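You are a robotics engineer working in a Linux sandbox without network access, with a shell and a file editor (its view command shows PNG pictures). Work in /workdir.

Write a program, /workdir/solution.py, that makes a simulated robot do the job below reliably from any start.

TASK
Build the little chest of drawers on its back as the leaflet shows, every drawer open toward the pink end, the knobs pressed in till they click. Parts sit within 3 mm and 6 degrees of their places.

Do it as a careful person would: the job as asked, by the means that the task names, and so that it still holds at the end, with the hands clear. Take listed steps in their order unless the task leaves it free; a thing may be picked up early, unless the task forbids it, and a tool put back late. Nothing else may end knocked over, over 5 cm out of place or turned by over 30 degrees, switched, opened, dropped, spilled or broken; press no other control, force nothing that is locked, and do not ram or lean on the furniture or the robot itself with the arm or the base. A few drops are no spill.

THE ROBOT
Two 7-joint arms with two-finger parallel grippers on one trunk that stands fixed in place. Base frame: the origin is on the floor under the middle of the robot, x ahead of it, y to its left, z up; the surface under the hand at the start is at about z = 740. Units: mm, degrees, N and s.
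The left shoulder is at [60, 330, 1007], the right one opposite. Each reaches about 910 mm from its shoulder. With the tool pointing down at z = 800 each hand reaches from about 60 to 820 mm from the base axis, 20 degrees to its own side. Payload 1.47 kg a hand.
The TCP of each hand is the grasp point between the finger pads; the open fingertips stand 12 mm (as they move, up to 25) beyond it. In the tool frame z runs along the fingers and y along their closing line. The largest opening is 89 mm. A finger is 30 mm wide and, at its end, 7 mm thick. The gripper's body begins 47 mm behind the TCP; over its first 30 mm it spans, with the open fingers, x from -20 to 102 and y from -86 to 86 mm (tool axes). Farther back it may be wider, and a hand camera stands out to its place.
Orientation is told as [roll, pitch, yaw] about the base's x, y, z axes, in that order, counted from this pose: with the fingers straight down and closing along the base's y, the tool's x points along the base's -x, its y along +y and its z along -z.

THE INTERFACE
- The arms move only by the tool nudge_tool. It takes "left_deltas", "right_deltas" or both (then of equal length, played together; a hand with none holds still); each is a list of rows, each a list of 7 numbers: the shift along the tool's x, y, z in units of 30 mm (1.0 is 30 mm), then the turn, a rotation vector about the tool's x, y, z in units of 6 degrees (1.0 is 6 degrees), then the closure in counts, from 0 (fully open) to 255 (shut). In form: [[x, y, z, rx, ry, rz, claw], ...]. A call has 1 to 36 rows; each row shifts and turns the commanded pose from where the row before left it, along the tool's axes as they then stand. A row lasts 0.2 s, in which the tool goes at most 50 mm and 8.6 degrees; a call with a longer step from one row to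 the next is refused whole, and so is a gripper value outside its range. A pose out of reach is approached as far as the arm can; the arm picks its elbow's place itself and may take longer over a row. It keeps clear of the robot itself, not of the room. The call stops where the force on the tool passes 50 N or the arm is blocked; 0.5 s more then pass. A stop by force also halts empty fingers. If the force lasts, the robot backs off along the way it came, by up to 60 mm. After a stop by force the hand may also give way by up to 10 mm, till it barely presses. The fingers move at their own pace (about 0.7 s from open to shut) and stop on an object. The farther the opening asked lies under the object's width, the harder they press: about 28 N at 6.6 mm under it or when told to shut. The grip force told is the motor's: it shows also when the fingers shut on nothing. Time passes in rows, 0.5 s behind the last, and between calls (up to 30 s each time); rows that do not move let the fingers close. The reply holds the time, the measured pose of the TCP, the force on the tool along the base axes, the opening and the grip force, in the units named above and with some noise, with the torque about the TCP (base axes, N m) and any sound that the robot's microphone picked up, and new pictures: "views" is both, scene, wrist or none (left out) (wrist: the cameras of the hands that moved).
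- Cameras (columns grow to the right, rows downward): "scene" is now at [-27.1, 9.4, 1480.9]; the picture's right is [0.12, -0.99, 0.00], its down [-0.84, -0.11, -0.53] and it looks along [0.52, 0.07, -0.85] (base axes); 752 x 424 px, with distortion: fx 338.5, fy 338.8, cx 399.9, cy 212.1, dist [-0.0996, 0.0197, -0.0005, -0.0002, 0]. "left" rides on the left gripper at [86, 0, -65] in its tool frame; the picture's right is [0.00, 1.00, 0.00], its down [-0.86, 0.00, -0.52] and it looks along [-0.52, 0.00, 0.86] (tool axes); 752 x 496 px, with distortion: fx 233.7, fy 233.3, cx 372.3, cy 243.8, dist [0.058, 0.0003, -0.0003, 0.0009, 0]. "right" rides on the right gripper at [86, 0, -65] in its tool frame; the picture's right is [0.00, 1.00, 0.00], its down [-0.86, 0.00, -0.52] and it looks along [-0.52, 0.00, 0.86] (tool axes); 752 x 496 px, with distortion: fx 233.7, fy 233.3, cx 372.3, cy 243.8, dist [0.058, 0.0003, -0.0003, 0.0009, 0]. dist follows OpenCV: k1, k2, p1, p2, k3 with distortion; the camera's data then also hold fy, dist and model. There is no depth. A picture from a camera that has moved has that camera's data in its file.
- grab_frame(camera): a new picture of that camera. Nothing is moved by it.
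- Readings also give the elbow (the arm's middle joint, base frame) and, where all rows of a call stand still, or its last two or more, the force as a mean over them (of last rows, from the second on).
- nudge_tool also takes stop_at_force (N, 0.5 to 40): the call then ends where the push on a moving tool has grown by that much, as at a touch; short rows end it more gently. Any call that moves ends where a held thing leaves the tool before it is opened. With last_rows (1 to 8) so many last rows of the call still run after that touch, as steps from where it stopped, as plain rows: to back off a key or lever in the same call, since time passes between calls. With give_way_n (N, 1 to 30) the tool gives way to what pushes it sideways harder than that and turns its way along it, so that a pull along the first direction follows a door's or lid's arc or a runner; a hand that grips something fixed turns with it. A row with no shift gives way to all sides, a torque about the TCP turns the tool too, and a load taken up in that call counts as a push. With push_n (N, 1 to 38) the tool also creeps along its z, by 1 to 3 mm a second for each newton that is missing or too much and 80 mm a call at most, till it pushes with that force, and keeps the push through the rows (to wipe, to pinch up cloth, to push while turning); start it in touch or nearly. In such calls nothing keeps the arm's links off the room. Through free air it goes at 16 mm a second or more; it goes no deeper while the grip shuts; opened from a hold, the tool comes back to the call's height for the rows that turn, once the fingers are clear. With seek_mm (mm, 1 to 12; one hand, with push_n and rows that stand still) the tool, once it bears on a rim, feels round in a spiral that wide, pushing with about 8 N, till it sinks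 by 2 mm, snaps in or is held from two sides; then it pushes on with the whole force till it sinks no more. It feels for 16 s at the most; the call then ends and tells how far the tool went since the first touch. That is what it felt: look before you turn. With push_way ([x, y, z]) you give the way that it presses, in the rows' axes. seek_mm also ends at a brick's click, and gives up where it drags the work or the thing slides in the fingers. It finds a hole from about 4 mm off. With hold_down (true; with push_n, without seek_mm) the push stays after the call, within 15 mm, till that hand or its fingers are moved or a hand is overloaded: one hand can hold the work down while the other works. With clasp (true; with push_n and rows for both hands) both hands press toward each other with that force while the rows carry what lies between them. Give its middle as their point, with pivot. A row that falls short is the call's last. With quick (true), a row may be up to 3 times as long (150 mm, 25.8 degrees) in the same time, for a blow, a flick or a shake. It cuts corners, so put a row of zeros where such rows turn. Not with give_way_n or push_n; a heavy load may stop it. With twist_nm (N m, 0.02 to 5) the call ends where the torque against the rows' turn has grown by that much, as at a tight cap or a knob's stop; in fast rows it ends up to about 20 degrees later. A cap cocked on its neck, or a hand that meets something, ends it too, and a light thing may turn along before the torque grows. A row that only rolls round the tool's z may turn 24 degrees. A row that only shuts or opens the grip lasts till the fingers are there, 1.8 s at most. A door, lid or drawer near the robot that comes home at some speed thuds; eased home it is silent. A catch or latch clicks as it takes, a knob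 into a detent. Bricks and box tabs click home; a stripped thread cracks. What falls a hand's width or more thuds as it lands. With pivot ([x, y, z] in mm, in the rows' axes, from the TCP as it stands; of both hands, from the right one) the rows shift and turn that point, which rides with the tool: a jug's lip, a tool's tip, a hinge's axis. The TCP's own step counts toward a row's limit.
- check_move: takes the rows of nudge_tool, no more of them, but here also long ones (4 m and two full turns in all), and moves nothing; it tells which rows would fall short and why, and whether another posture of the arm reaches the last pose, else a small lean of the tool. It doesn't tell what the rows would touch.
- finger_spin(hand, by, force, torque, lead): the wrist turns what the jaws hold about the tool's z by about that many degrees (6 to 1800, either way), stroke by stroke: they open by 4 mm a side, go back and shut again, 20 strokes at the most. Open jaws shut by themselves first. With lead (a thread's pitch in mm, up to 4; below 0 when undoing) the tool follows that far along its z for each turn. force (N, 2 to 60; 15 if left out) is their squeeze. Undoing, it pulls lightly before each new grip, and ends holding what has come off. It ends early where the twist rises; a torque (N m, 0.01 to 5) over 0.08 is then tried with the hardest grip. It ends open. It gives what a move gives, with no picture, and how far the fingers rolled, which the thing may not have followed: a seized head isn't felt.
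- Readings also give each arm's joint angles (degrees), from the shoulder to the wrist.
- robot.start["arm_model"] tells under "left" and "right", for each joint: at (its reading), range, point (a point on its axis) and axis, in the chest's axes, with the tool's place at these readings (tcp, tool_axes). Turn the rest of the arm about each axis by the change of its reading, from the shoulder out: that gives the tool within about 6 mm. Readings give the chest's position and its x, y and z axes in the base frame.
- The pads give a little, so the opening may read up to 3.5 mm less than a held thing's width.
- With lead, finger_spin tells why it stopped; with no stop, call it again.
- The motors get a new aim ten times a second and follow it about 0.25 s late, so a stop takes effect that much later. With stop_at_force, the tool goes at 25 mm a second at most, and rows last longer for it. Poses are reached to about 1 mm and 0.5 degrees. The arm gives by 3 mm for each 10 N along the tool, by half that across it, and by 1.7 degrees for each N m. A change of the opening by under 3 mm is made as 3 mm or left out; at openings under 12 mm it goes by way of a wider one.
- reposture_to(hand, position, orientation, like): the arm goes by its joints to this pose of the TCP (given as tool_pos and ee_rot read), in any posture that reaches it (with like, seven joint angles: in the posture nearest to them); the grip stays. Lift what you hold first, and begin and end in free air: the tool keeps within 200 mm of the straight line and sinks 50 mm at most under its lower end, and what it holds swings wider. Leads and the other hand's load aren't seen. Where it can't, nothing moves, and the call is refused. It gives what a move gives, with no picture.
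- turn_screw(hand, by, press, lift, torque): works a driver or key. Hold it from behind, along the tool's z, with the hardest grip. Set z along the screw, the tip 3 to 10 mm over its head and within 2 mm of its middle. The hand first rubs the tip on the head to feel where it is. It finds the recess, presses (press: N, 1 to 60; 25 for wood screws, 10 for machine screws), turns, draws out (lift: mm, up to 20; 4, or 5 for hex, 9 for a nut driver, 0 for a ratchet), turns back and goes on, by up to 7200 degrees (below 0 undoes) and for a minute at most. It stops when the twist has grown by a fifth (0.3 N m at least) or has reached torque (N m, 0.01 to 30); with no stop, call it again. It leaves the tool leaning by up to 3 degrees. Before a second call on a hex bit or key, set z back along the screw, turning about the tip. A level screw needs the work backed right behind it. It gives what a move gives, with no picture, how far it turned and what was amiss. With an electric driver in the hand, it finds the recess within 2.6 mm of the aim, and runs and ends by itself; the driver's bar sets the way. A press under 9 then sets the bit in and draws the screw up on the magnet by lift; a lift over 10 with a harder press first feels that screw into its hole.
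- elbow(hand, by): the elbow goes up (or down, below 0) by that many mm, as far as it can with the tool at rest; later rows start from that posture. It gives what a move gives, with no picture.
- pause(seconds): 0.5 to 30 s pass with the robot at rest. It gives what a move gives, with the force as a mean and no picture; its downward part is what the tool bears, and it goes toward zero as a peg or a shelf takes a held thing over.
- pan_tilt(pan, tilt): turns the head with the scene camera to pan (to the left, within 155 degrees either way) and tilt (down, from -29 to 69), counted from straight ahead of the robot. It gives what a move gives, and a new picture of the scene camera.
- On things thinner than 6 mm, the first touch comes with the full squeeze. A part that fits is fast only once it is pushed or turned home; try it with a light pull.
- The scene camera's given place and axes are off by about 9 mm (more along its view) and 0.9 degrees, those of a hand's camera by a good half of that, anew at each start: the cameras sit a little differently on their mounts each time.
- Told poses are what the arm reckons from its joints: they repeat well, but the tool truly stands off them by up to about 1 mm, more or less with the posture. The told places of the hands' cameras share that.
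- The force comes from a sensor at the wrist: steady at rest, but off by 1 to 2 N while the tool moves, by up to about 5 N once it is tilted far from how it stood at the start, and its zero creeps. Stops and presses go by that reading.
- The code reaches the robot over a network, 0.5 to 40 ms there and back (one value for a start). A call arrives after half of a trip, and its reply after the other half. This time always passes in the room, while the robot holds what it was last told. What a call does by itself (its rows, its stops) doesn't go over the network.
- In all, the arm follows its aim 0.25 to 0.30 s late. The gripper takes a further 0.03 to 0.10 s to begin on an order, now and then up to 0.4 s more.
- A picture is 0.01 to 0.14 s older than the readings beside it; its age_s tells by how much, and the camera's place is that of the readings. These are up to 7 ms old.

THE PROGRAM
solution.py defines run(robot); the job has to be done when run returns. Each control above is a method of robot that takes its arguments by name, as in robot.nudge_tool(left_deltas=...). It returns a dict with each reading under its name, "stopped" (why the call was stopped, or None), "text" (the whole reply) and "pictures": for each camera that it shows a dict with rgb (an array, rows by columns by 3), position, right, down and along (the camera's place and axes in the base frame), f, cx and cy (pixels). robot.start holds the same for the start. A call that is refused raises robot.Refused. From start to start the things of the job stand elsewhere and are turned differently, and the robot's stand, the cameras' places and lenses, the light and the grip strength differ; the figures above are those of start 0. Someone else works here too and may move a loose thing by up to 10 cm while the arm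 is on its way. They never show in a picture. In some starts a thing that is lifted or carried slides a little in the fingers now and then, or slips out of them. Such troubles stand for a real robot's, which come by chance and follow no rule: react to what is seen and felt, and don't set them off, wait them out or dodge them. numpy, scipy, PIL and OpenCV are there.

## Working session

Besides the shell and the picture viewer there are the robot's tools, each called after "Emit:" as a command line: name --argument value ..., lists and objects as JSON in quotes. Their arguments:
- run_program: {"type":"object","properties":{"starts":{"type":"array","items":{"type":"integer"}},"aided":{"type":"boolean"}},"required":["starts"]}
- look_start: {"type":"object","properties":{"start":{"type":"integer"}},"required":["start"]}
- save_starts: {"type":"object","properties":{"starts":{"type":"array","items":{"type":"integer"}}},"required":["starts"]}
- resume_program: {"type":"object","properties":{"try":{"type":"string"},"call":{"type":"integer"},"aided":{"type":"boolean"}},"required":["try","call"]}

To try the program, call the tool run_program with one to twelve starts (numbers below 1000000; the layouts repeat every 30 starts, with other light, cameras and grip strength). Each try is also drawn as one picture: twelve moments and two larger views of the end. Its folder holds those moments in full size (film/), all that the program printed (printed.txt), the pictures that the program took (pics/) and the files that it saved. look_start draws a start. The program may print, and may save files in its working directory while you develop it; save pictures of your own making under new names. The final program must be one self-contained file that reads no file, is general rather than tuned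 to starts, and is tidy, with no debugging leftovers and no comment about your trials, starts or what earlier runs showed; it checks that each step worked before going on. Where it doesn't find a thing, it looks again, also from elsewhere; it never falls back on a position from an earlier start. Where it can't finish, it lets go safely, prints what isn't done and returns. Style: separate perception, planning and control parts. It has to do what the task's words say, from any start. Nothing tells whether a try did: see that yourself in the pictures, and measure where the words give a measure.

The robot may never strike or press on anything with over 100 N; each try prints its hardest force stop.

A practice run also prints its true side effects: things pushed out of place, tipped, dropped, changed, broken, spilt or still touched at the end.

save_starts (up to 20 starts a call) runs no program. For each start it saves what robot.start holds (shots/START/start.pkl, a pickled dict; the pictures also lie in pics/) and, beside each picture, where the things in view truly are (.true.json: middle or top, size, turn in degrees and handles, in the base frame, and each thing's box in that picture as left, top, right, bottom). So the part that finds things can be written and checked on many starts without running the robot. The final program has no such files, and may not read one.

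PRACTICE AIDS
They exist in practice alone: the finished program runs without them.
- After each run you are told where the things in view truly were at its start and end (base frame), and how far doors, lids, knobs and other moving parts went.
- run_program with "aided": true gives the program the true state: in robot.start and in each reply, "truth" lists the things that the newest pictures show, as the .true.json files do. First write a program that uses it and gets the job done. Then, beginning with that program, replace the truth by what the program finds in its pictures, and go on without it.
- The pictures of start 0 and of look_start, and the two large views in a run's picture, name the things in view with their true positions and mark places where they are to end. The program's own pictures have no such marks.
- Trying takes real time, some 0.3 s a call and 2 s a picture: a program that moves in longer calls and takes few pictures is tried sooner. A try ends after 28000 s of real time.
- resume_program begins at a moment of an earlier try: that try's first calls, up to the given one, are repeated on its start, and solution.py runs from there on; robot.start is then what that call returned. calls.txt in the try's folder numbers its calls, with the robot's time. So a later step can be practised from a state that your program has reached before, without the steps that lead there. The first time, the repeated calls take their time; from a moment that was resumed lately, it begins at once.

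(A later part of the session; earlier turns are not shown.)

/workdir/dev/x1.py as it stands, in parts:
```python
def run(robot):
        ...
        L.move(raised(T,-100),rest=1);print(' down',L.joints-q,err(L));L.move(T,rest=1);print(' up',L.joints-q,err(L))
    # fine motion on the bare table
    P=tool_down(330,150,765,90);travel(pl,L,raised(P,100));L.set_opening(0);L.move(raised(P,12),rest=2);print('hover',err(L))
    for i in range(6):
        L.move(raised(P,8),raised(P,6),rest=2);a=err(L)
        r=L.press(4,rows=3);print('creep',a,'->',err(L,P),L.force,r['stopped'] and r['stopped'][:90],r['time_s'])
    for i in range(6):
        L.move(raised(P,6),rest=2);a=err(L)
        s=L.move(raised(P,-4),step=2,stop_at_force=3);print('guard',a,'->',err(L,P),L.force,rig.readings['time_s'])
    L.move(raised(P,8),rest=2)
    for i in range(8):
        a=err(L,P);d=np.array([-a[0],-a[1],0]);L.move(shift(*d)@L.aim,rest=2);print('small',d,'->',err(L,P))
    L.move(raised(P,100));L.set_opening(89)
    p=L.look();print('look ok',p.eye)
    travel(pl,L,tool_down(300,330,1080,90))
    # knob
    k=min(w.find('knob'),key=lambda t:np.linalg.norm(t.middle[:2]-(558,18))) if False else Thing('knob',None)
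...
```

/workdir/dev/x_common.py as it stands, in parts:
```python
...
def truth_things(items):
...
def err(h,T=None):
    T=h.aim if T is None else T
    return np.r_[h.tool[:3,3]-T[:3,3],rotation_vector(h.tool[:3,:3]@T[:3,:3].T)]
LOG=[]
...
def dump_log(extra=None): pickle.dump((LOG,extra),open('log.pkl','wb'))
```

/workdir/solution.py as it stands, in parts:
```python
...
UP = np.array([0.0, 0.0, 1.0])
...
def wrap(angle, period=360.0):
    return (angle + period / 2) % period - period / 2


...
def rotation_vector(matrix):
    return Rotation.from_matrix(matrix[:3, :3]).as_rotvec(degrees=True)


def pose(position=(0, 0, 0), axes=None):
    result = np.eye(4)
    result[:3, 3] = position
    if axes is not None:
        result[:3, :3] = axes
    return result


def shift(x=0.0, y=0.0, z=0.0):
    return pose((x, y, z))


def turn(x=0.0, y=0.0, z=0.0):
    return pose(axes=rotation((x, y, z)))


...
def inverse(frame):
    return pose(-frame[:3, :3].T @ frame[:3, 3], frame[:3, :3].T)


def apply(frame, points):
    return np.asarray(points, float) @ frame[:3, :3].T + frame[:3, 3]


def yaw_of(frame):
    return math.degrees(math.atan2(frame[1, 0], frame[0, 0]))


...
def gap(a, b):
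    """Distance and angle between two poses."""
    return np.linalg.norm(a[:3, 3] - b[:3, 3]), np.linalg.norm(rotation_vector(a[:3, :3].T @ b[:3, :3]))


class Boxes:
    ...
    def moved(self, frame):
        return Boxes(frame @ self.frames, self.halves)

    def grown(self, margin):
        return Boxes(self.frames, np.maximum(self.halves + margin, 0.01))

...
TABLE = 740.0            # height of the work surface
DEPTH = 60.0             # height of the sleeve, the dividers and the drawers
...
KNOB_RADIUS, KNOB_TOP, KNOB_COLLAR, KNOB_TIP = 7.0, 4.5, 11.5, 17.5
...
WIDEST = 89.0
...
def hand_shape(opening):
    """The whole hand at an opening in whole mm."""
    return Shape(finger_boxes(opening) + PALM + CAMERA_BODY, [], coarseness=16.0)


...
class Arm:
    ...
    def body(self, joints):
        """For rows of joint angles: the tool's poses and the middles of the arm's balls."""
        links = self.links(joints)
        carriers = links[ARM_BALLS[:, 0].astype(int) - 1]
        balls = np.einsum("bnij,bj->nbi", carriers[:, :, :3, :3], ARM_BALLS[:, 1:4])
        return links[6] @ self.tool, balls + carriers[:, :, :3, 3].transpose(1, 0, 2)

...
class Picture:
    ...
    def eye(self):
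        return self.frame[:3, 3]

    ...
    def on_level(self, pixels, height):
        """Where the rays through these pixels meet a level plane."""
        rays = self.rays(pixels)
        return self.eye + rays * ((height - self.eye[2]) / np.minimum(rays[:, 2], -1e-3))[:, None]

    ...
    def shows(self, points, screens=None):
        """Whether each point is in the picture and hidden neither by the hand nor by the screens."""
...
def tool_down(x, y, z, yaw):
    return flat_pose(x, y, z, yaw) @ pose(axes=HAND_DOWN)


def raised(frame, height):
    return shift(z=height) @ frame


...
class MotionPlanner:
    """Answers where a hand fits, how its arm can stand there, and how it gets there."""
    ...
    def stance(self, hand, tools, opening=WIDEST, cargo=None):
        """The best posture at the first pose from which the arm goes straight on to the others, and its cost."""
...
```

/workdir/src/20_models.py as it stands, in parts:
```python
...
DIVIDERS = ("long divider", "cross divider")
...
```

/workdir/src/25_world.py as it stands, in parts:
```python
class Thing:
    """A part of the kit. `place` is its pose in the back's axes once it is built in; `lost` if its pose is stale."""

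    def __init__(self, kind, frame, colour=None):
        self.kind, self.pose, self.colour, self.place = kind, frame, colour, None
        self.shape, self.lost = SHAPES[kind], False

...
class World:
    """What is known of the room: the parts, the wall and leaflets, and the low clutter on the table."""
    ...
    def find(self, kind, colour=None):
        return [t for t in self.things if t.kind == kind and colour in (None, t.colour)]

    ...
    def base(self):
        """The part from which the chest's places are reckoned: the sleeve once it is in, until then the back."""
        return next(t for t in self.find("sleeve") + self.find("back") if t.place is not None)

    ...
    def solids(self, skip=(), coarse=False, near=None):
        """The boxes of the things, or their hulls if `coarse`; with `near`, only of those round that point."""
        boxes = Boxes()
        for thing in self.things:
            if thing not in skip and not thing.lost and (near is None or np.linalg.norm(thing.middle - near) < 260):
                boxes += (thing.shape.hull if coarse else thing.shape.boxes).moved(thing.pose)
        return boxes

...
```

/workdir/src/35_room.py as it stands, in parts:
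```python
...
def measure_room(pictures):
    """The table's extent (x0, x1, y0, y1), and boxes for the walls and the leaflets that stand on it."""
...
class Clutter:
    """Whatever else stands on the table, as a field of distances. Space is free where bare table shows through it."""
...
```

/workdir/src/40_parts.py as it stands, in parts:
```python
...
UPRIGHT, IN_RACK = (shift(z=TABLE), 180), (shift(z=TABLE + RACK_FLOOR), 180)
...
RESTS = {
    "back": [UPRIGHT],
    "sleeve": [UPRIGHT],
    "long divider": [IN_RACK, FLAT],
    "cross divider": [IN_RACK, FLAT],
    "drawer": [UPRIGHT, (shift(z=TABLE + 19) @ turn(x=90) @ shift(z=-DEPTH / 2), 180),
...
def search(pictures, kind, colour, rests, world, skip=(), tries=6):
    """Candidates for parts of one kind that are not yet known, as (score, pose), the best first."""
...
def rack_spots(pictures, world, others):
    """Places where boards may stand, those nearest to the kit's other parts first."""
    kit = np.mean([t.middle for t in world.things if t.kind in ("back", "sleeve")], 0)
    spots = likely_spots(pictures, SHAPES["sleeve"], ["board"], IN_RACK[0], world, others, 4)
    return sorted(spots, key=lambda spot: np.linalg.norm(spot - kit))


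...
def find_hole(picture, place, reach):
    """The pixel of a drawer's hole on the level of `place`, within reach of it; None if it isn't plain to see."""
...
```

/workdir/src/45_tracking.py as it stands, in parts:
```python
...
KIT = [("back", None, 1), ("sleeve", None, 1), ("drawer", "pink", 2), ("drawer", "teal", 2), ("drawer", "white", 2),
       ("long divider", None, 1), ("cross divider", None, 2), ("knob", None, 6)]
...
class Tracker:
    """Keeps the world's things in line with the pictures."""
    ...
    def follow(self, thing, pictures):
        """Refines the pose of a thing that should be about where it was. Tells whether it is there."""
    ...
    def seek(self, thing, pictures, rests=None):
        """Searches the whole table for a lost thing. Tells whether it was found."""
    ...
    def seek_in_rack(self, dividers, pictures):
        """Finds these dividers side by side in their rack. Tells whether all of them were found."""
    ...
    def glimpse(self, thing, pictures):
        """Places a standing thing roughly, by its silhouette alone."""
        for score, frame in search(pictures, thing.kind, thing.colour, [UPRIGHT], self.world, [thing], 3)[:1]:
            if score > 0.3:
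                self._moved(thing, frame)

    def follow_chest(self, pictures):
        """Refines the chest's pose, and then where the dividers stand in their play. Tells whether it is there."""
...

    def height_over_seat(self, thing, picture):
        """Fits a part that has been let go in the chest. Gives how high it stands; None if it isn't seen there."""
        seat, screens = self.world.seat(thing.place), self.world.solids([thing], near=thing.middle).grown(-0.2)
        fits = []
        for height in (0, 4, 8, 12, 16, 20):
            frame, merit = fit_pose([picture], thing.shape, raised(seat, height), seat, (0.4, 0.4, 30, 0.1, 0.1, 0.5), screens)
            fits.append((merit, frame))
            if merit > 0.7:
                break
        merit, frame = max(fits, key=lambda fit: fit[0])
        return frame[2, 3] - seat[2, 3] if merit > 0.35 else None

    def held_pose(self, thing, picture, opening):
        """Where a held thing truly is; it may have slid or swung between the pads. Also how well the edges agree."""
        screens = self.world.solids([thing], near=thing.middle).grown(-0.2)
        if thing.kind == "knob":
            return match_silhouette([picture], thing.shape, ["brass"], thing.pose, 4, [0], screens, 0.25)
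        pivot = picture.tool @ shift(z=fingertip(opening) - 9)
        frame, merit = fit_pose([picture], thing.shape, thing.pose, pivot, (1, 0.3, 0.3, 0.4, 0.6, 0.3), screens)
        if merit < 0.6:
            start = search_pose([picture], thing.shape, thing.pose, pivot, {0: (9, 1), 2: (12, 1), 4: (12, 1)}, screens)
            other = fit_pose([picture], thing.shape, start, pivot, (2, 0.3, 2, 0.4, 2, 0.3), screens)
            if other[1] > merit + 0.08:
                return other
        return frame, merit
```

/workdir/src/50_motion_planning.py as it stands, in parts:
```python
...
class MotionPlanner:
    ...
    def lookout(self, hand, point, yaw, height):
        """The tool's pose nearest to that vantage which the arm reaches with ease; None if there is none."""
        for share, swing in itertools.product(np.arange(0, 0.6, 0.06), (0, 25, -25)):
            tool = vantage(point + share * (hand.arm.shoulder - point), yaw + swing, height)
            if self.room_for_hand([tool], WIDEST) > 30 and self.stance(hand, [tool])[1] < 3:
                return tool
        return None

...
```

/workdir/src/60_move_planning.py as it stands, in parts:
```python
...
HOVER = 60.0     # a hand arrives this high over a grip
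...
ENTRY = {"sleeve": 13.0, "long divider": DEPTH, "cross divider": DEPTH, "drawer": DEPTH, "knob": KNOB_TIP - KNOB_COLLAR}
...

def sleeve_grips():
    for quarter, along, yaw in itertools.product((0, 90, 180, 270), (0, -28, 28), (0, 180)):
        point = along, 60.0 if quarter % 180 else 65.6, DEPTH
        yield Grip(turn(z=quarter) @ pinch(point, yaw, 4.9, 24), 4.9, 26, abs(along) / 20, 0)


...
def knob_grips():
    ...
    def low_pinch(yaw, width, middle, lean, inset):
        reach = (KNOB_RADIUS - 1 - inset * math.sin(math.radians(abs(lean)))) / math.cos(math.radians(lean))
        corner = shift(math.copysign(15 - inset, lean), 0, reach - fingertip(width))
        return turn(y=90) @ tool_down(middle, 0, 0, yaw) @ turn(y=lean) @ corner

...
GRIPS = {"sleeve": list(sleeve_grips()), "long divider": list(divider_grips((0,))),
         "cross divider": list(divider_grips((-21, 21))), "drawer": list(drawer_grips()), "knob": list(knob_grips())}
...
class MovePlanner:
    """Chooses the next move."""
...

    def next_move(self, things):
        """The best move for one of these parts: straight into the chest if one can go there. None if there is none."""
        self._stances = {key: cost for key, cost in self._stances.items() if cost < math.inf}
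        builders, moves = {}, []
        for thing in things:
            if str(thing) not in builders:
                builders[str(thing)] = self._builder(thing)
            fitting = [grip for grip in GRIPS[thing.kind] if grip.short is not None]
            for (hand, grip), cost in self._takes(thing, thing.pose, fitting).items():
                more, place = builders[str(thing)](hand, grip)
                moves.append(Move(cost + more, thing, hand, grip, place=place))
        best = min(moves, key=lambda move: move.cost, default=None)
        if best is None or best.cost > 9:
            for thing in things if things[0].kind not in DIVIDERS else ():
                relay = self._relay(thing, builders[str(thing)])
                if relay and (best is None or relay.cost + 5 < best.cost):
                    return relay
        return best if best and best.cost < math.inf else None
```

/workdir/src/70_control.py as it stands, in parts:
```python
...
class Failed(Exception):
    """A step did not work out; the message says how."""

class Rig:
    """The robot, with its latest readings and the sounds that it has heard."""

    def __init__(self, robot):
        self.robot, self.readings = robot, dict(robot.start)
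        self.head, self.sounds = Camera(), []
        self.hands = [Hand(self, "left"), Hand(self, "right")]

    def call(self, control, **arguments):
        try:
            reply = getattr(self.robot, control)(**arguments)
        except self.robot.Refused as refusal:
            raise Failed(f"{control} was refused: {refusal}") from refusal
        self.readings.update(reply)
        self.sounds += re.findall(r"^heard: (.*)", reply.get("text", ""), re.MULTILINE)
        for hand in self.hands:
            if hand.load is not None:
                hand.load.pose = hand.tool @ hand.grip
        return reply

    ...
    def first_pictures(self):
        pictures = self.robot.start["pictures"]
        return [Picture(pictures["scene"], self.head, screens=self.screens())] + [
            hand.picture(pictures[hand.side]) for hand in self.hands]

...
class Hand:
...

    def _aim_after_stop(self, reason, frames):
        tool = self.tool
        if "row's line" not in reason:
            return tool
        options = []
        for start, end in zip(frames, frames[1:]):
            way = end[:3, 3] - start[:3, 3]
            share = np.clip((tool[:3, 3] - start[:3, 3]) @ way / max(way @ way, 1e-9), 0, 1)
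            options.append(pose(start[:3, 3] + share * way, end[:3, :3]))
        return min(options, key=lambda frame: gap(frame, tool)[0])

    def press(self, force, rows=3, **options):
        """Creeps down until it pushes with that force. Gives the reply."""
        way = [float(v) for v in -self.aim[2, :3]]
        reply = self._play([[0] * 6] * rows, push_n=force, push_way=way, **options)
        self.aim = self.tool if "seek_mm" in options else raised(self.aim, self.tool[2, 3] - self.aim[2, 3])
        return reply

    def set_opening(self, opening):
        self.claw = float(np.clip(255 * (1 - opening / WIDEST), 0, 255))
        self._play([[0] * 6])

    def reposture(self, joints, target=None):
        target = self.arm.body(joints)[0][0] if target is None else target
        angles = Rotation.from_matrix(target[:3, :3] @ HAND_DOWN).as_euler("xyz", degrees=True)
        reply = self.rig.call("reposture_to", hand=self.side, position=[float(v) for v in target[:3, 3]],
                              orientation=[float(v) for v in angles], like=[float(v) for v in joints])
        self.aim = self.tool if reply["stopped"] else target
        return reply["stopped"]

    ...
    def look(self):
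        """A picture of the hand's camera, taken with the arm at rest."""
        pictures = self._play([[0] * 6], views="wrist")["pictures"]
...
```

```bash
cd /workdir && sed -i 's/shift(math.copysign(15 - inset, lean), 0,/shift(np.sign(lean) * (15 - inset), 0,/' src/60_move_planning.py && cat > src/80_job.py <<'EOF'

# ======================================================================================
# Control: getting about and looking
# ======================================================================================


class Scout:
    """Takes the hands from place to place and gathers the pictures that keep the world up to date."""

    def __init__(self, rig, world, motion):
        self.rig, self.world, self.motion, self.tracker = rig, world, motion, Tracker(world)

    def _drive(self, hand, joints, tool=None):
        for attempt in range(3):
            route = self.motion.route(hand, joints, attempt)
            if route is None:
                break
            try:
                for stop in route:
                    stopped = hand.reposture(stop, tool if stop is route[-1] else None)
                    if stopped:
                        raise Failed(f"the {hand.side} arm was stopped on its way: {stopped}")
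                return
            except Refused:
                continue
        raise Failed(f"the {hand.side} arm has no free way")

    def park(self, hand):
        if np.abs(hand.joints - self.motion.parking[hand])[3:].max() > 10 or gap(
                hand.tool, hand.arm.body(self.motion.parking[hand])[0][0])[0] > 20:
            self._drive(hand, self.motion.parking[hand])

    def travel(self, hand, tool, then=()):
        """Brings the tool to a pose, in a posture that leads straight on to the further poses."""
        joints, _ = self.motion.stance(hand, [tool, *then], hand.opening, hand.cargo)
        if joints is None:
            raise Failed(f"the {hand.side} hand can't get there")
        for other in self.rig.hands:
            if other is not hand:
                self.park(other)
        self._drive(hand, joints, tool)

    def view(self, hand, point, yaw, height):
        """A list with a picture of that point; it is empty if the hand can't get there."""
        tool = self.motion.lookout(hand, point, yaw, height)
        if tool is None:
            return []
        self.travel(hand, tool)
        if hand.load is None and hand.opening < WIDEST - 3:
            hand.set_opening(WIDEST)
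        return [hand.look()]

    def close_view(self, point, yaw, height=170):
        """A view by the nearer hand; the yaw is counted from looking back toward its shoulder."""
        hand = min(self.rig.hands, key=lambda h: np.linalg.norm(h.arm.shoulder - point))
        away = point - hand.arm.shoulder
        return self.view(hand, point, math.degrees(math.atan2(away[1], away[0])) + 180 + yaw, height)

    def overview(self):
        for hand in self.rig.hands:
            self.park(hand)
        return self.rig.overview(5, 54)

    def _measure_room(self, pictures, margin):
        self.world.extent, fixtures = measure_room(pictures)
        if self.world.extent is None:
            raise Failed("the table was not seen")
        self.world.fixtures = fixtures.grown(margin)

    def survey(self):
        """Finds the room and the parts, and calibrates the cameras on the drawers."""
        world, tracker, (left, right) = self.world, self.tracker, self.rig.hands
        self._measure_room(self.rig.first_pictures(), 25)
        for hand in self.rig.hands:
            waiting = tool_down(290, hand.arm.shoulder[1] * 0.97, TABLE + 350, math.copysign(90, hand.arm.shoulder[1]))
            joints = self.motion.stance(hand, [waiting])[0]
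            self.motion.parking[hand] = hand.joints if joints is None else joints
        scene = self.overview()
        frame_parts, drawers = world.find("back") + world.find("sleeve"), world.find("drawer")
        coloured = [t for t in drawers if t.colour != "white"]
        for thing in frame_parts + coloured:
            tracker.glimpse(thing, [scene])

        def middle(things):
            table = np.array([np.mean(world.extent[:2]), 0, TABLE])
            return np.mean([t.middle for t in things if not t.lost] or [table], 0)

        back, sleeve, group = middle(frame_parts[:1]), middle(frame_parts[1:]), middle(coloured)
        rack = (rack_spots([scene], world, world.solids().grown(5)) or [sleeve])[0]
        rounds = {left: [((sleeve + rack) / 2, 100, 230), (group + (0, 40, 0), 45, 170), (group + (0, 40, 0), 180, 210),
                         (group + (0, 40, 0), -90, 160), (back, -90, 220)],
                  right: [(group, -90, 170), (group + (200, 0, 0), -40, 220), (group + (60, 0, 0), 180, 210),
                          (group, 90, 160), ((back + group) / 2 + (150, 0, 0), 130, 220)]}
        pictures = [p for hand, views in rounds.items() for view in views for p in self.view(hand, *view)]
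        for thing in coloured:
            tracker.glimpse(thing, pictures)
        calibrate_on_holes(pictures + [scene], [t for t in coloured if not t.lost])
        self._measure_room(pictures, 0)
        for thing in coloured + frame_parts + [t for t in drawers if t not in coloured]:
            if thing.lost or not tracker.follow(thing, pictures):
                thing.lost = True
                tracker.seek(thing, pictures, [UPRIGHT])
        calibrate_on_holes(pictures + [scene], [t for t in drawers if not t.lost])
        tracker.seek_in_rack([t for t in world.things if t.kind in DIVIDERS], pictures)
        for thing in world.find("knob"):
            tracker.seek(thing, pictures, RESTS["knob"][:1])
        world.clutter = Clutter(pictures, world)

    def look_for(self, thing):
        """Looks for a lost thing: where it was last seen, where the head sees its like, and all over the table."""
        pictures = []

        def stations():
            if thing.pose[2, 3] > 0:
                yield thing.middle, 60, 210
                yield thing.middle, -60, 210
            scene = self.overview()
            for _, frame in search([scene], thing.kind, thing.colour, RESTS[thing.kind], self.world, [thing], 2)[:3]:
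                yield frame[:3, 3], 0, 190
            x0, x1, y0, y1 = self.world.extent
            for y, x in itertools.product(np.linspace(y1 - 150, max(y0, -500) + 100, 4), (x0 + 130, x0 + 380)):
                yield np.array([x, y, TABLE]), 30, 230

        for station in stations():
            pictures += self.close_view(*station)
            if pictures and self.tracker.seek(thing, pictures):
                closer = self.close_view(thing.middle, 70, 130) + self.close_view(thing.middle, -70, 130)
                pictures += closer
                if self.tracker.follow(thing, closer):
                    return
                thing.lost = True
        raise Failed(f"the {thing} was not found")

# ======================================================================================
# Control: taking parts, building them in, and the job
# ======================================================================================


class Fitter:
    """Carries out a move, and checks each step of it."""

    def __init__(self, scout):
        self.scout, self.world, self.tracker, self.sounds = scout, scout.world, scout.tracker, scout.rig.sounds

    def _find_again(self, thing, picture):
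        """Refines the pose of the thing about to be taken; a move planned for another pose is given up."""
        before = thing.pose
        if not self.tracker.follow(thing, [picture]):
            thing.lost = True
            raise Failed(f"the {thing} is not where it was")
        distance, angle = gap(before, thing.pose)
        if distance > 8 or angle > 20:
            raise Failed(f"the {thing} lies otherwise than thought")

    def take(self, move):
        thing, hand, grip = move.thing, move.hand, move.grip
        tool = thing.pose @ grip.tool
        self.scout.travel(hand, raised(tool, HOVER), [tool])
        hand.set_opening(grip.opening)
        self._find_again(thing, hand.look())
        tool = thing.pose @ grip.tool
        clear = apply(thing.pose, thing.shape.skin)[:, 2].max() + 8 - apply(tool, hand_shape(grip.width).skin)[:, 2].min()
        hand.go(raised(tool, clear), step=12)
        self._find_again(thing, hand.look())
        tool = thing.pose @ grip.tool
        hand.go(raised(tool, clear - 3))
        if hand.move(tool, step=3, stop_at_force=4) and hand.tool[2, 3] > tool[2, 3] + 2:
            raise Failed(f"the fingers met something on their way round the {thing}")
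        hand.set_opening(0)
        if abs(hand.opening - grip.width + 1) > 3.5 or hand.opening < 0.8:
            raise Failed(f"the fingers shut to {hand.opening:.1f} mm on the {thing}")
        hand.hold(thing, centred(inverse(hand.tool) @ thing.pose, inverse(grip.tool)))
        hand.go(raised(hand.aim, 25), step=5)
        hand.go(raised(hand.aim, 90))
        self._check_hold(move)

    def _check_hold(self, move):
        if move.hand.opening < max(move.grip.width - 5, 0.8):
            move.hand.load, move.thing.lost = None, True
            raise Failed(f"the {move.thing} slipped out")

    def _measure_hold(self, move, picture):
        self._check_hold(move)
        frame, merit = self.tracker.held_pose(move.thing, picture, move.hand.opening)
        if merit > 0.3:
            move.hand.hold(move.thing, inverse(picture.tool) @ frame)

    def _let_go(self, move):
        move.hand.set_opening(move.grip.width + 9)
        move.hand.load = None

    def set_down(self, move):
        hand = move.hand
        tool = move.spot @ inverse(hand.grip)
        self.scout.travel(hand, raised(tool, HOVER), [tool])
        self._measure_hold(move, hand.look())
        tool = move.spot @ inverse(hand.grip)
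        hand.go(raised(tool, HOVER - 5))
        hand.move(raised(tool, 6), step=5, stop_at_force=5)
        hand.move(raised(tool, -2), step=1.5, stop_at_force=3)
        self._check_hold(move)
        self._let_go(move)
        move.thing.pose = move.spot
        hand.go(raised(hand.aim, HOVER + 20))
        if not self.tracker.follow(move.thing, [hand.look()]):
            move.thing.lost = True

    def _aim_at_seat(self, move):
        """Measures the held part and the chest in one picture. Gives the tool's pose with the part in its seat."""
        picture = move.hand.look()
        self._measure_hold(move, picture)
        if not self.tracker.follow_chest([picture]):
            self.world.base.lost = True
            raise Failed("the chest is not where it was")
        return self.tracker.opening_for(move.thing, move.place, picture) @ inverse(move.hand.grip)

    def _enter(self, move):
        """Lowers the part until it is inside the chest; where it meets a rim, lifts it, looks and tries again."""
        hand, entry = move.hand, ENTRY[move.thing.kind]
        tool = self._aim_at_seat(move)
        for attempt in range(8):
            hand.go(raised(tool, entry + 5), step=10, rest=1)
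            tool = self._aim_at_seat(move)
            if move.thing.kind == "knob":
                hand.go(raised(tool, entry + 2))
                return tool
            tool = hand.corrected(tool)
            hand.go(raised(tool, entry + 2), rest=1)
            hand.move(raised(tool, entry - 4), step=1, stop_at_force=3)
            if hand.tool[2, 3] - tool[2, 3] < entry - 3:
                return tool
        raise Failed(f"the {move.thing} does not go in")

    def _lower(self, move, tool):
        hand, end = move.hand, move.grip.short or -1.5
        for force in (4, 8, 12):
            if hand.tool[2, 3] - tool[2, 3] > end + 6:
                hand.move(raised(tool, end + 4), step=3, stop_at_force=force)
            else:
                hand.move(raised(tool, end), step=1.5, stop_at_force=force)
            if hand.tool[2, 3] - tool[2, 3] < move.grip.short + 1:
                return
        raise Failed(f"the {move.thing} is stuck {hand.tool[2, 3] - tool[2, 3]:.0f} mm over its seat")

    def _click_in(self, move, tool):
        hand = move.hand
        self.sounds.clear()
        hand.move(raised(tool, -1), step=1, stop_at_force=3)
        hand.press(15, seek_mm=3)
        if not self.sounds and hand.tool[2, 3] - tool[2, 3] < 3.5:
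            hand.press(28, rows=8)
        if not self.sounds:
            raise Failed("the knob did not click")

    def build_in(self, move):
        thing, hand = move.thing, move.hand
        tool = self.world.seat(move.place) @ inverse(hand.grip)
        self.scout.travel(hand, raised(tool, ENTRY[thing.kind] + 40), [raised(tool, move.grip.short)])
        tool = self._enter(move)
        if thing.kind == "knob":
            self._click_in(move, tool)
        else:
            self._lower(move, tool)
        self._check_hold(move)
        self._let_go(move)
        chest = self.world.seat(move.place)
        thing.place, thing.pose = move.place, chest
        hand.go(raised(hand.aim, 25), step=8)
        hand.go(raised(hand.aim, 45))
        picture = hand.look()
        self.tracker.follow_chest([picture])
        if thing.kind != "knob":
            self.tracker.height_over_seat(thing, picture)

    def carry_out(self, move):
        self.take(move)
        if move.place is None:
            self.set_down(move)
        else:
            self.build_in(move)

    def withdraw(self, hand):
        """After a failure: puts down what the hand holds, and raises it."""
        if hand.load is not None:
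            raise Abort("holding")
        if hand.tool[2, 3] < TABLE + 150:
            if hand.claw > 250:
                hand.set_opening(hand.opening + 10)
            hand.move(raised(hand.aim, TABLE + 150 - hand.tool[2, 3]), step=10)


class Abort(Exception):
    pass


class Job:
    """Builds the parts in, in the leaflet's order."""

    def __init__(self, robot):
        self.rig, self.world = Rig(robot), World()
        for kind, colour, count in KIT:
            self.world.things += [Thing(kind, np.eye(4), colour, lost=True) for _ in range(count)]
        self.world.find("back")[0].place = np.eye(4)
        motion = MotionPlanner(self.world, self.rig.hands)
        self.planner, self.scout = MovePlanner(self.world, motion), Scout(self.rig, self.world, motion)
        self.fitter = Fitter(self.scout)

    def _step(self, things):
        for thing in [self.world.base] + things:
            if thing.lost:
                self.scout.look_for(thing)
        move = self.planner.next_move(things)
        if move is None:
            raise Abort(f"no hand can take the {things[0]}")
        self.fitter.carry_out(move)

    def build(self):
        self.scout.survey()
        for kind in ENTRY:
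            failures = 0
            while things := [t for t in self.world.find(kind) if t.place is None]:
                try:
                    self._step(things)
                except Failed as failure:
                    print(failure)
                    failures += 1
                    if failures > 5:
                        raise Abort(str(failure)) from failure
                    for hand in self.rig.hands:
                        self.fitter.withdraw(hand)
        self.scout.overview()


def run(robot):
    job = Job(robot)
    try:
        job.build()
    except (Abort, Failed) as failure:
        print("Not done:", failure)
EOF
python3 - <<'EOF'
s=open('/workdir/src/25_world.py').read()
s=s.replace("def __init__(self, kind, frame, colour=None):","def __init__(self, kind, frame, colour=None, lost=False):").replace("SHAPES[kind], False","SHAPES[kind], lost")
open('/workdir/src/25_world.py','w').write(s)
s=open('/workdir/src/70_control.py').read()
s=s.replace('''class Rig:''','''class Refused(Failed):
    """The robot refused a call, and nothing moved."""


class Rig:''').replace('raise Failed(f"{control} was refused','raise Refused(f"{control} was refused')
s=s.replace('''    def _aim_after_stop(''','''    def go(self, target, **options):
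        """A move through free air."""
        stopped = self.move(target, **options)
        if stopped:
            raise Failed(f"the {self.side} hand was stopped: {stopped}")

    def corrected(self, target):
        """The aim that turns the tool as the target is turned, given how it now stands off its aim."""
        return pose(target[:3, 3], (target @ inverse(self.tool) @ self.aim)[:3, :3])

    def hold(self, thing, grip):
        self.load, self.grip, thing.pose = thing, grip, self.tool @ grip

    def _aim_after_stop(''')
open('/workdir/src/70_control.py','w').write(s)
s=open('/workdir/src/60_move_planning.py').read()
s=s.replace('''def sleeve_grips():''','''def centred(held, meant):
    """A part's pose in the tool's axes once the pads have shut on it: they square it and push it to their middle."""
    slip = held @ inverse(meant)
    squared = turn(y=rotation_vector(slip)[1]) @ meant
    return shift(*(apply(slip, (0, 0, 15)) - apply(squared @ inverse(meant), (0, 0, 15))) * (1, 0, 1)) @ squared


def sleeve_grips():''')
open('/workdir/src/60_move_planning.py','w').write(s)
s=open('/workdir/src/45_tracking.py').read()
s=s.replace('''    def height_over_seat(''','''    def opening_for(self, thing, place, picture):
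        """The seat of a part, moved to the middle of the opening that it has to go through."""
        seat = self.world.seat(place)
        if thing.kind == "knob":
            top = seat[:3, 3] - KNOB_COLLAR * UP
            drawer = min((t for t in self.world.chest if t.kind == "drawer"), key=lambda t: np.linalg.norm(t.middle - top))
            pixel = find_hole(picture, top, 3)
            if pixel is not None and picture.shows(top[None], thing.shape.boxes.grown(2).moved(thing.pose))[0]:
                drawer.pose = pose(picture.on_level(pixel, top[2])[0] - apply(drawer.pose, DEPTH * UP)) @ drawer.pose
            return pose(apply(drawer.pose, (DEPTH + KNOB_COLLAR) * UP), seat[:3, :3])
        if thing.kind == "drawer":
            for part in self.world.chest:
                home = self.world.seat(part.place)
                if part.kind in DIVIDERS and abs(apply(inverse(home), seat[:3, 3])[1]) < 35:
                    offset = apply(inverse(part.pose), seat[:3, 3])[1] - apply(inverse(home), seat[:3, 3])[1]
                    seat = pose(-offset / 2 * home[:3, 1]) @ seat
        return seat

    def height_over_seat(''')
open('/workdir/src/45_tracking.py','w').write(s)
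s=open('/workdir/src/40_parts.py').read()
s=s.replace('''    kit = np.mean([t.middle for t in world.things if t.kind in ("back", "sleeve")], 0)''','''    kit = np.mean([t.middle for t in world.things if t.kind in ("back", "sleeve")], 0)''')
open('/workdir/src/40_parts.py','w').write(s)
EOF
cat > dev/x_log.py <<'EOF'

import time as _time, traceback as _tb
_out=open('dev.txt','w');_state={'rig':None,'n':0,'truth':None,'job':None};SNAP=[]
def note(*a):
    r=_state['rig'];_out.write('%4d %4.0fs cpu%4.0f p%-3d '%(_state['n'],r.readings['time_s'] if r else 0,_time.process_time(),len(LOG)-1)+' '.join(str(x) for x in a)+'\n');_out.flush()
def vec(F): return np.r_[F[:3,3],rotation_vector(F)]
def short(s): return None if not s else s[:75]
_call=Rig.call
def call(self,control,**k):
    _state['rig']=self;_state['n']+=1
    try: r=_call(self,control,**k)
    except Failed as e: note('REFUSED',str(e)[:200]);raise
    t=r.get('truth')
    if t: _state['truth']=t['things'] if isinstance(t,dict) else t
    h=re.findall(r"^heard: (.*)",r.get('text',''),re.M)
    if h: note('HEARD',h)
    if r.get('stopped') and 'as much as was asked' not in r['stopped']: note('STOP',control,r['stopped'][:160])
    return r
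Rig.call=call
def terr(thing,F=None):
    F=thing.pose if F is None else F
    try: c=[t for t in truth_things(_state['truth'] or []) if t.kind==thing.kind and t.colour==thing.colour]
    except Exception: return ''
    if not c: return ''
    m=apply(F,thing.shape.middle);t=min(c,key=lambda t:np.linalg.norm(t.middle-m))
    return 'terr %s %.1f'%(m-t.middle,wrap(yaw_of(F)-yaw_of(t.pose),360 if thing.kind=='drawer' else 180) if thing.kind!='knob' else gap(F,t.pose)[1])
def wrapm(cls,name,fmt,before=None):
    f=getattr(cls,name)
    def g(self,*a,**k):
        b=before(self,*a,**k) if before else None
        r=f(self,*a,**k)
        s=fmt(self,r,b,*a,**k)
        if s: note(s)
        return r
    setattr(cls,name,g)
def snap(tag):
    j=_state['job'];SNAP.append((len(LOG)-1,tag,[(t.kind,t.colour,t.pose.copy(),t.place,t.lost) for t in j.world.things]))
_fit0=Tracker._fit
def _fit1(self,*a,**k):
    r=_fit0(self,*a,**k);_state['merit']=r[1];return r
Tracker._fit=_fit1
wrapm(Tracker,'follow',lambda s,r,b,t,p:(snap('follow'),f'follow {t} {r} m{_state["merit"]:.2f} d{gap(b,t.pose)[0]:.1f}/{gap(b,t.pose)[1]:.1f} {terr(t)}')[1],lambda s,t,p:t.pose.copy())
wrapm(Tracker,'seek',lambda s,r,b,t,*a:(snap('seek'),f'seek {t} {r} {t.middle} up{t.pose[2,:3]} {terr(t)}')[1])
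wrapm(Tracker,'held_pose',lambda s,r,b,t,p,o:f'held {t} m{r[1]:.2f} d{vec(shift(z=-15)@inverse(p.tool)@r[0]@inverse(b)@p.tool@shift(z=15))} {terr(t,r[0])}',lambda s,t,p,o:t.pose.copy())
wrapm(Tracker,'height_over_seat',lambda s,r,b,t,p:f'height {t} {r}')
wrapm(MovePlanner,'next_move',lambda s,r,b,t:'PLAN none' if r is None else f'PLAN {r.thing} {r.thing.middle} {r.hand.side} g{GRIPS[r.thing.kind].index(r.grip)} c{r.cost:.1f} '+(f'place {r.place[:2,3]} {yaw_of(r.place):.0f}' if r.place is not None else f'spot {r.spot[:3,3]}'))
def _mv(s,r,b,*t,**k):
    if 'stop_at_force' in k: return f'  guard {k["stop_at_force"]} {"stop" if r else "free"} err{err(s,t[-1])} F{s.force}'
wrapm(Hand,'move',_mv)
wrapm(Hand,'press',lambda s,r,b,f,**k:f'  press {f} {k} d{s.tool[:3,3]-b} F{s.force}',lambda s,*a,**k:s.tool[:3,3])
wrapm(Hand,'set_opening',lambda s,r,b,o:f'  shut {s.opening}' if o==0 else None)
wrapm(Scout,'travel',lambda s,r,b,h,t,*a:f'  at {h.side} {t[:3,3].round()} q{h.joints.round()}' if a else None)
_cal=calibrate_on_holes
def calibrate_on_holes(p,d):
    r=_cal(p,d);note('calibrated',r,[vec(c.correction) for c in dict.fromkeys(x.camera for x in p)]);return r
_F=Failed.__init__
def _Fi(self,m): _F(self,m);note('FAILED',m[:200]);snap('failed')
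Failed.__init__=_Fi
_J=Job.__init__
def _Ji(self,robot): _J(self,robot);_state['job']=self
Job.__init__=_Ji
_run=run
def run(robot):
    try: _run(robot)
    except Exception: note(_tb.format_exc());print('EXC',_tb.format_exc()[-300:])
    finally:
        w=_state['job'].world;note('END',[str(t) for t in w.things if t.place is None])
        dump_log(dict(snap=SNAP,extent=w.extent,fixtures=(w.fixtures.frames,w.fixtures.halves),clutter=None if w.clutter is None else w.clutter.field.astype(np.float16)))
EOF
./build.sh dev/x_common.py dev/x_log.py && python3 -m pyflakes solution.py 2>/dev/null | head
```

```text
2136 solution.py
```

Emit:
run_program --starts '[2]' --aided true

```text
start 2: the program ran to its end; ended at 321 s after 188 calls; force stops 0; side effects: chest drawer is still touched; picture: runs/009_start2/film.png
truly, at the start (base frame, mm): gold chest back middle [548.0, 158.0, 748.0], turned 17.0 degrees; blue chest sleeve middle [506.0, 391.0, 770.0], turned -142.0 degrees; two-slot divider middle [639.0, 350.0, 776.0], turned -90.0 degrees; one-slot divider middle [676.0, 350.0, 776.0], turned -90.0 degrees; one-slot divider middle [712.0, 350.0, 776.0], turned -90.0 degrees; pink little drawer middle [411.0, 109.0, 770.0], turned -63.0 degrees; pink little drawer middle [567.0, 11.0, 770.0], turned 57.0 degrees; white little drawer middle [412.0, -2.0, 770.0], turned -179.0 degrees; white little drawer middle [524.0, -84.0, 770.0], turned 49.0 degrees; teal little drawer middle [476.0, -208.0, 770.0], turned 96.0 degrees; teal little drawer middle [576.0, -165.0, 770.0], turned -73.0 degrees; drawer knob middle [613.0, -76.0, 747.0], turned 45.0 degrees; drawer knob middle [765.0, -149.0, 747.0], turned -47.0 degrees; drawer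 knob middle [725.0, -63.0, 747.0], turned 20.0 degrees; drawer knob middle [795.0, -195.0, 747.0], turned 70.0 degrees; drawer knob middle [715.0, -216.0, 747.0], turned -120.0 degrees
truly, at the end (base frame, mm): gold chest back middle [549.0, 157.0, 748.0], turned 17.0 degrees; blue chest sleeve middle [550.0, 157.0, 773.0], turned -163.0 degrees; two-slot divider middle [550.0, 157.0, 773.0], turned -73.0 degrees; one-slot divider middle [556.0, 137.0, 773.0], turned 17.0 degrees; one-slot divider middle [544.0, 178.0, 773.0], turned 17.0 degrees; pink little drawer middle [411.0, 109.0, 770.0], turned -63.0 degrees; pink little drawer middle [534.0, 107.0, 773.0], turned 17.0 degrees; white little drawer middle [412.0, -2.0, 770.0], turned -179.0 degrees; white little drawer middle [522.0, 149.0, 801.0], turned 17.0 degrees; teal little drawer middle [476.0, -208.0, 770.0], turned 96.0 degrees; teal little drawer middle [576.0, -165.0, 770.0], turned -73.0 degrees; drawer knob middle [613.0, -76.0, 747.0], turned 45.0 degrees; drawer knob middle [765.0, -149.0, 747.0], turned -47.0 degrees; drawer knob middle [795.0, -195.0, 747.0], turned 70.0 degrees; drawer knob middle [715.0, -216.0, 747.0], turned -120.0 degrees; drawer knob middle [644.0, -205.0, 747.0], turned 108.0 degrees
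the white drawer is not where it was
the white drawer is stuck 28 mm over its seat
Not done: holding
```

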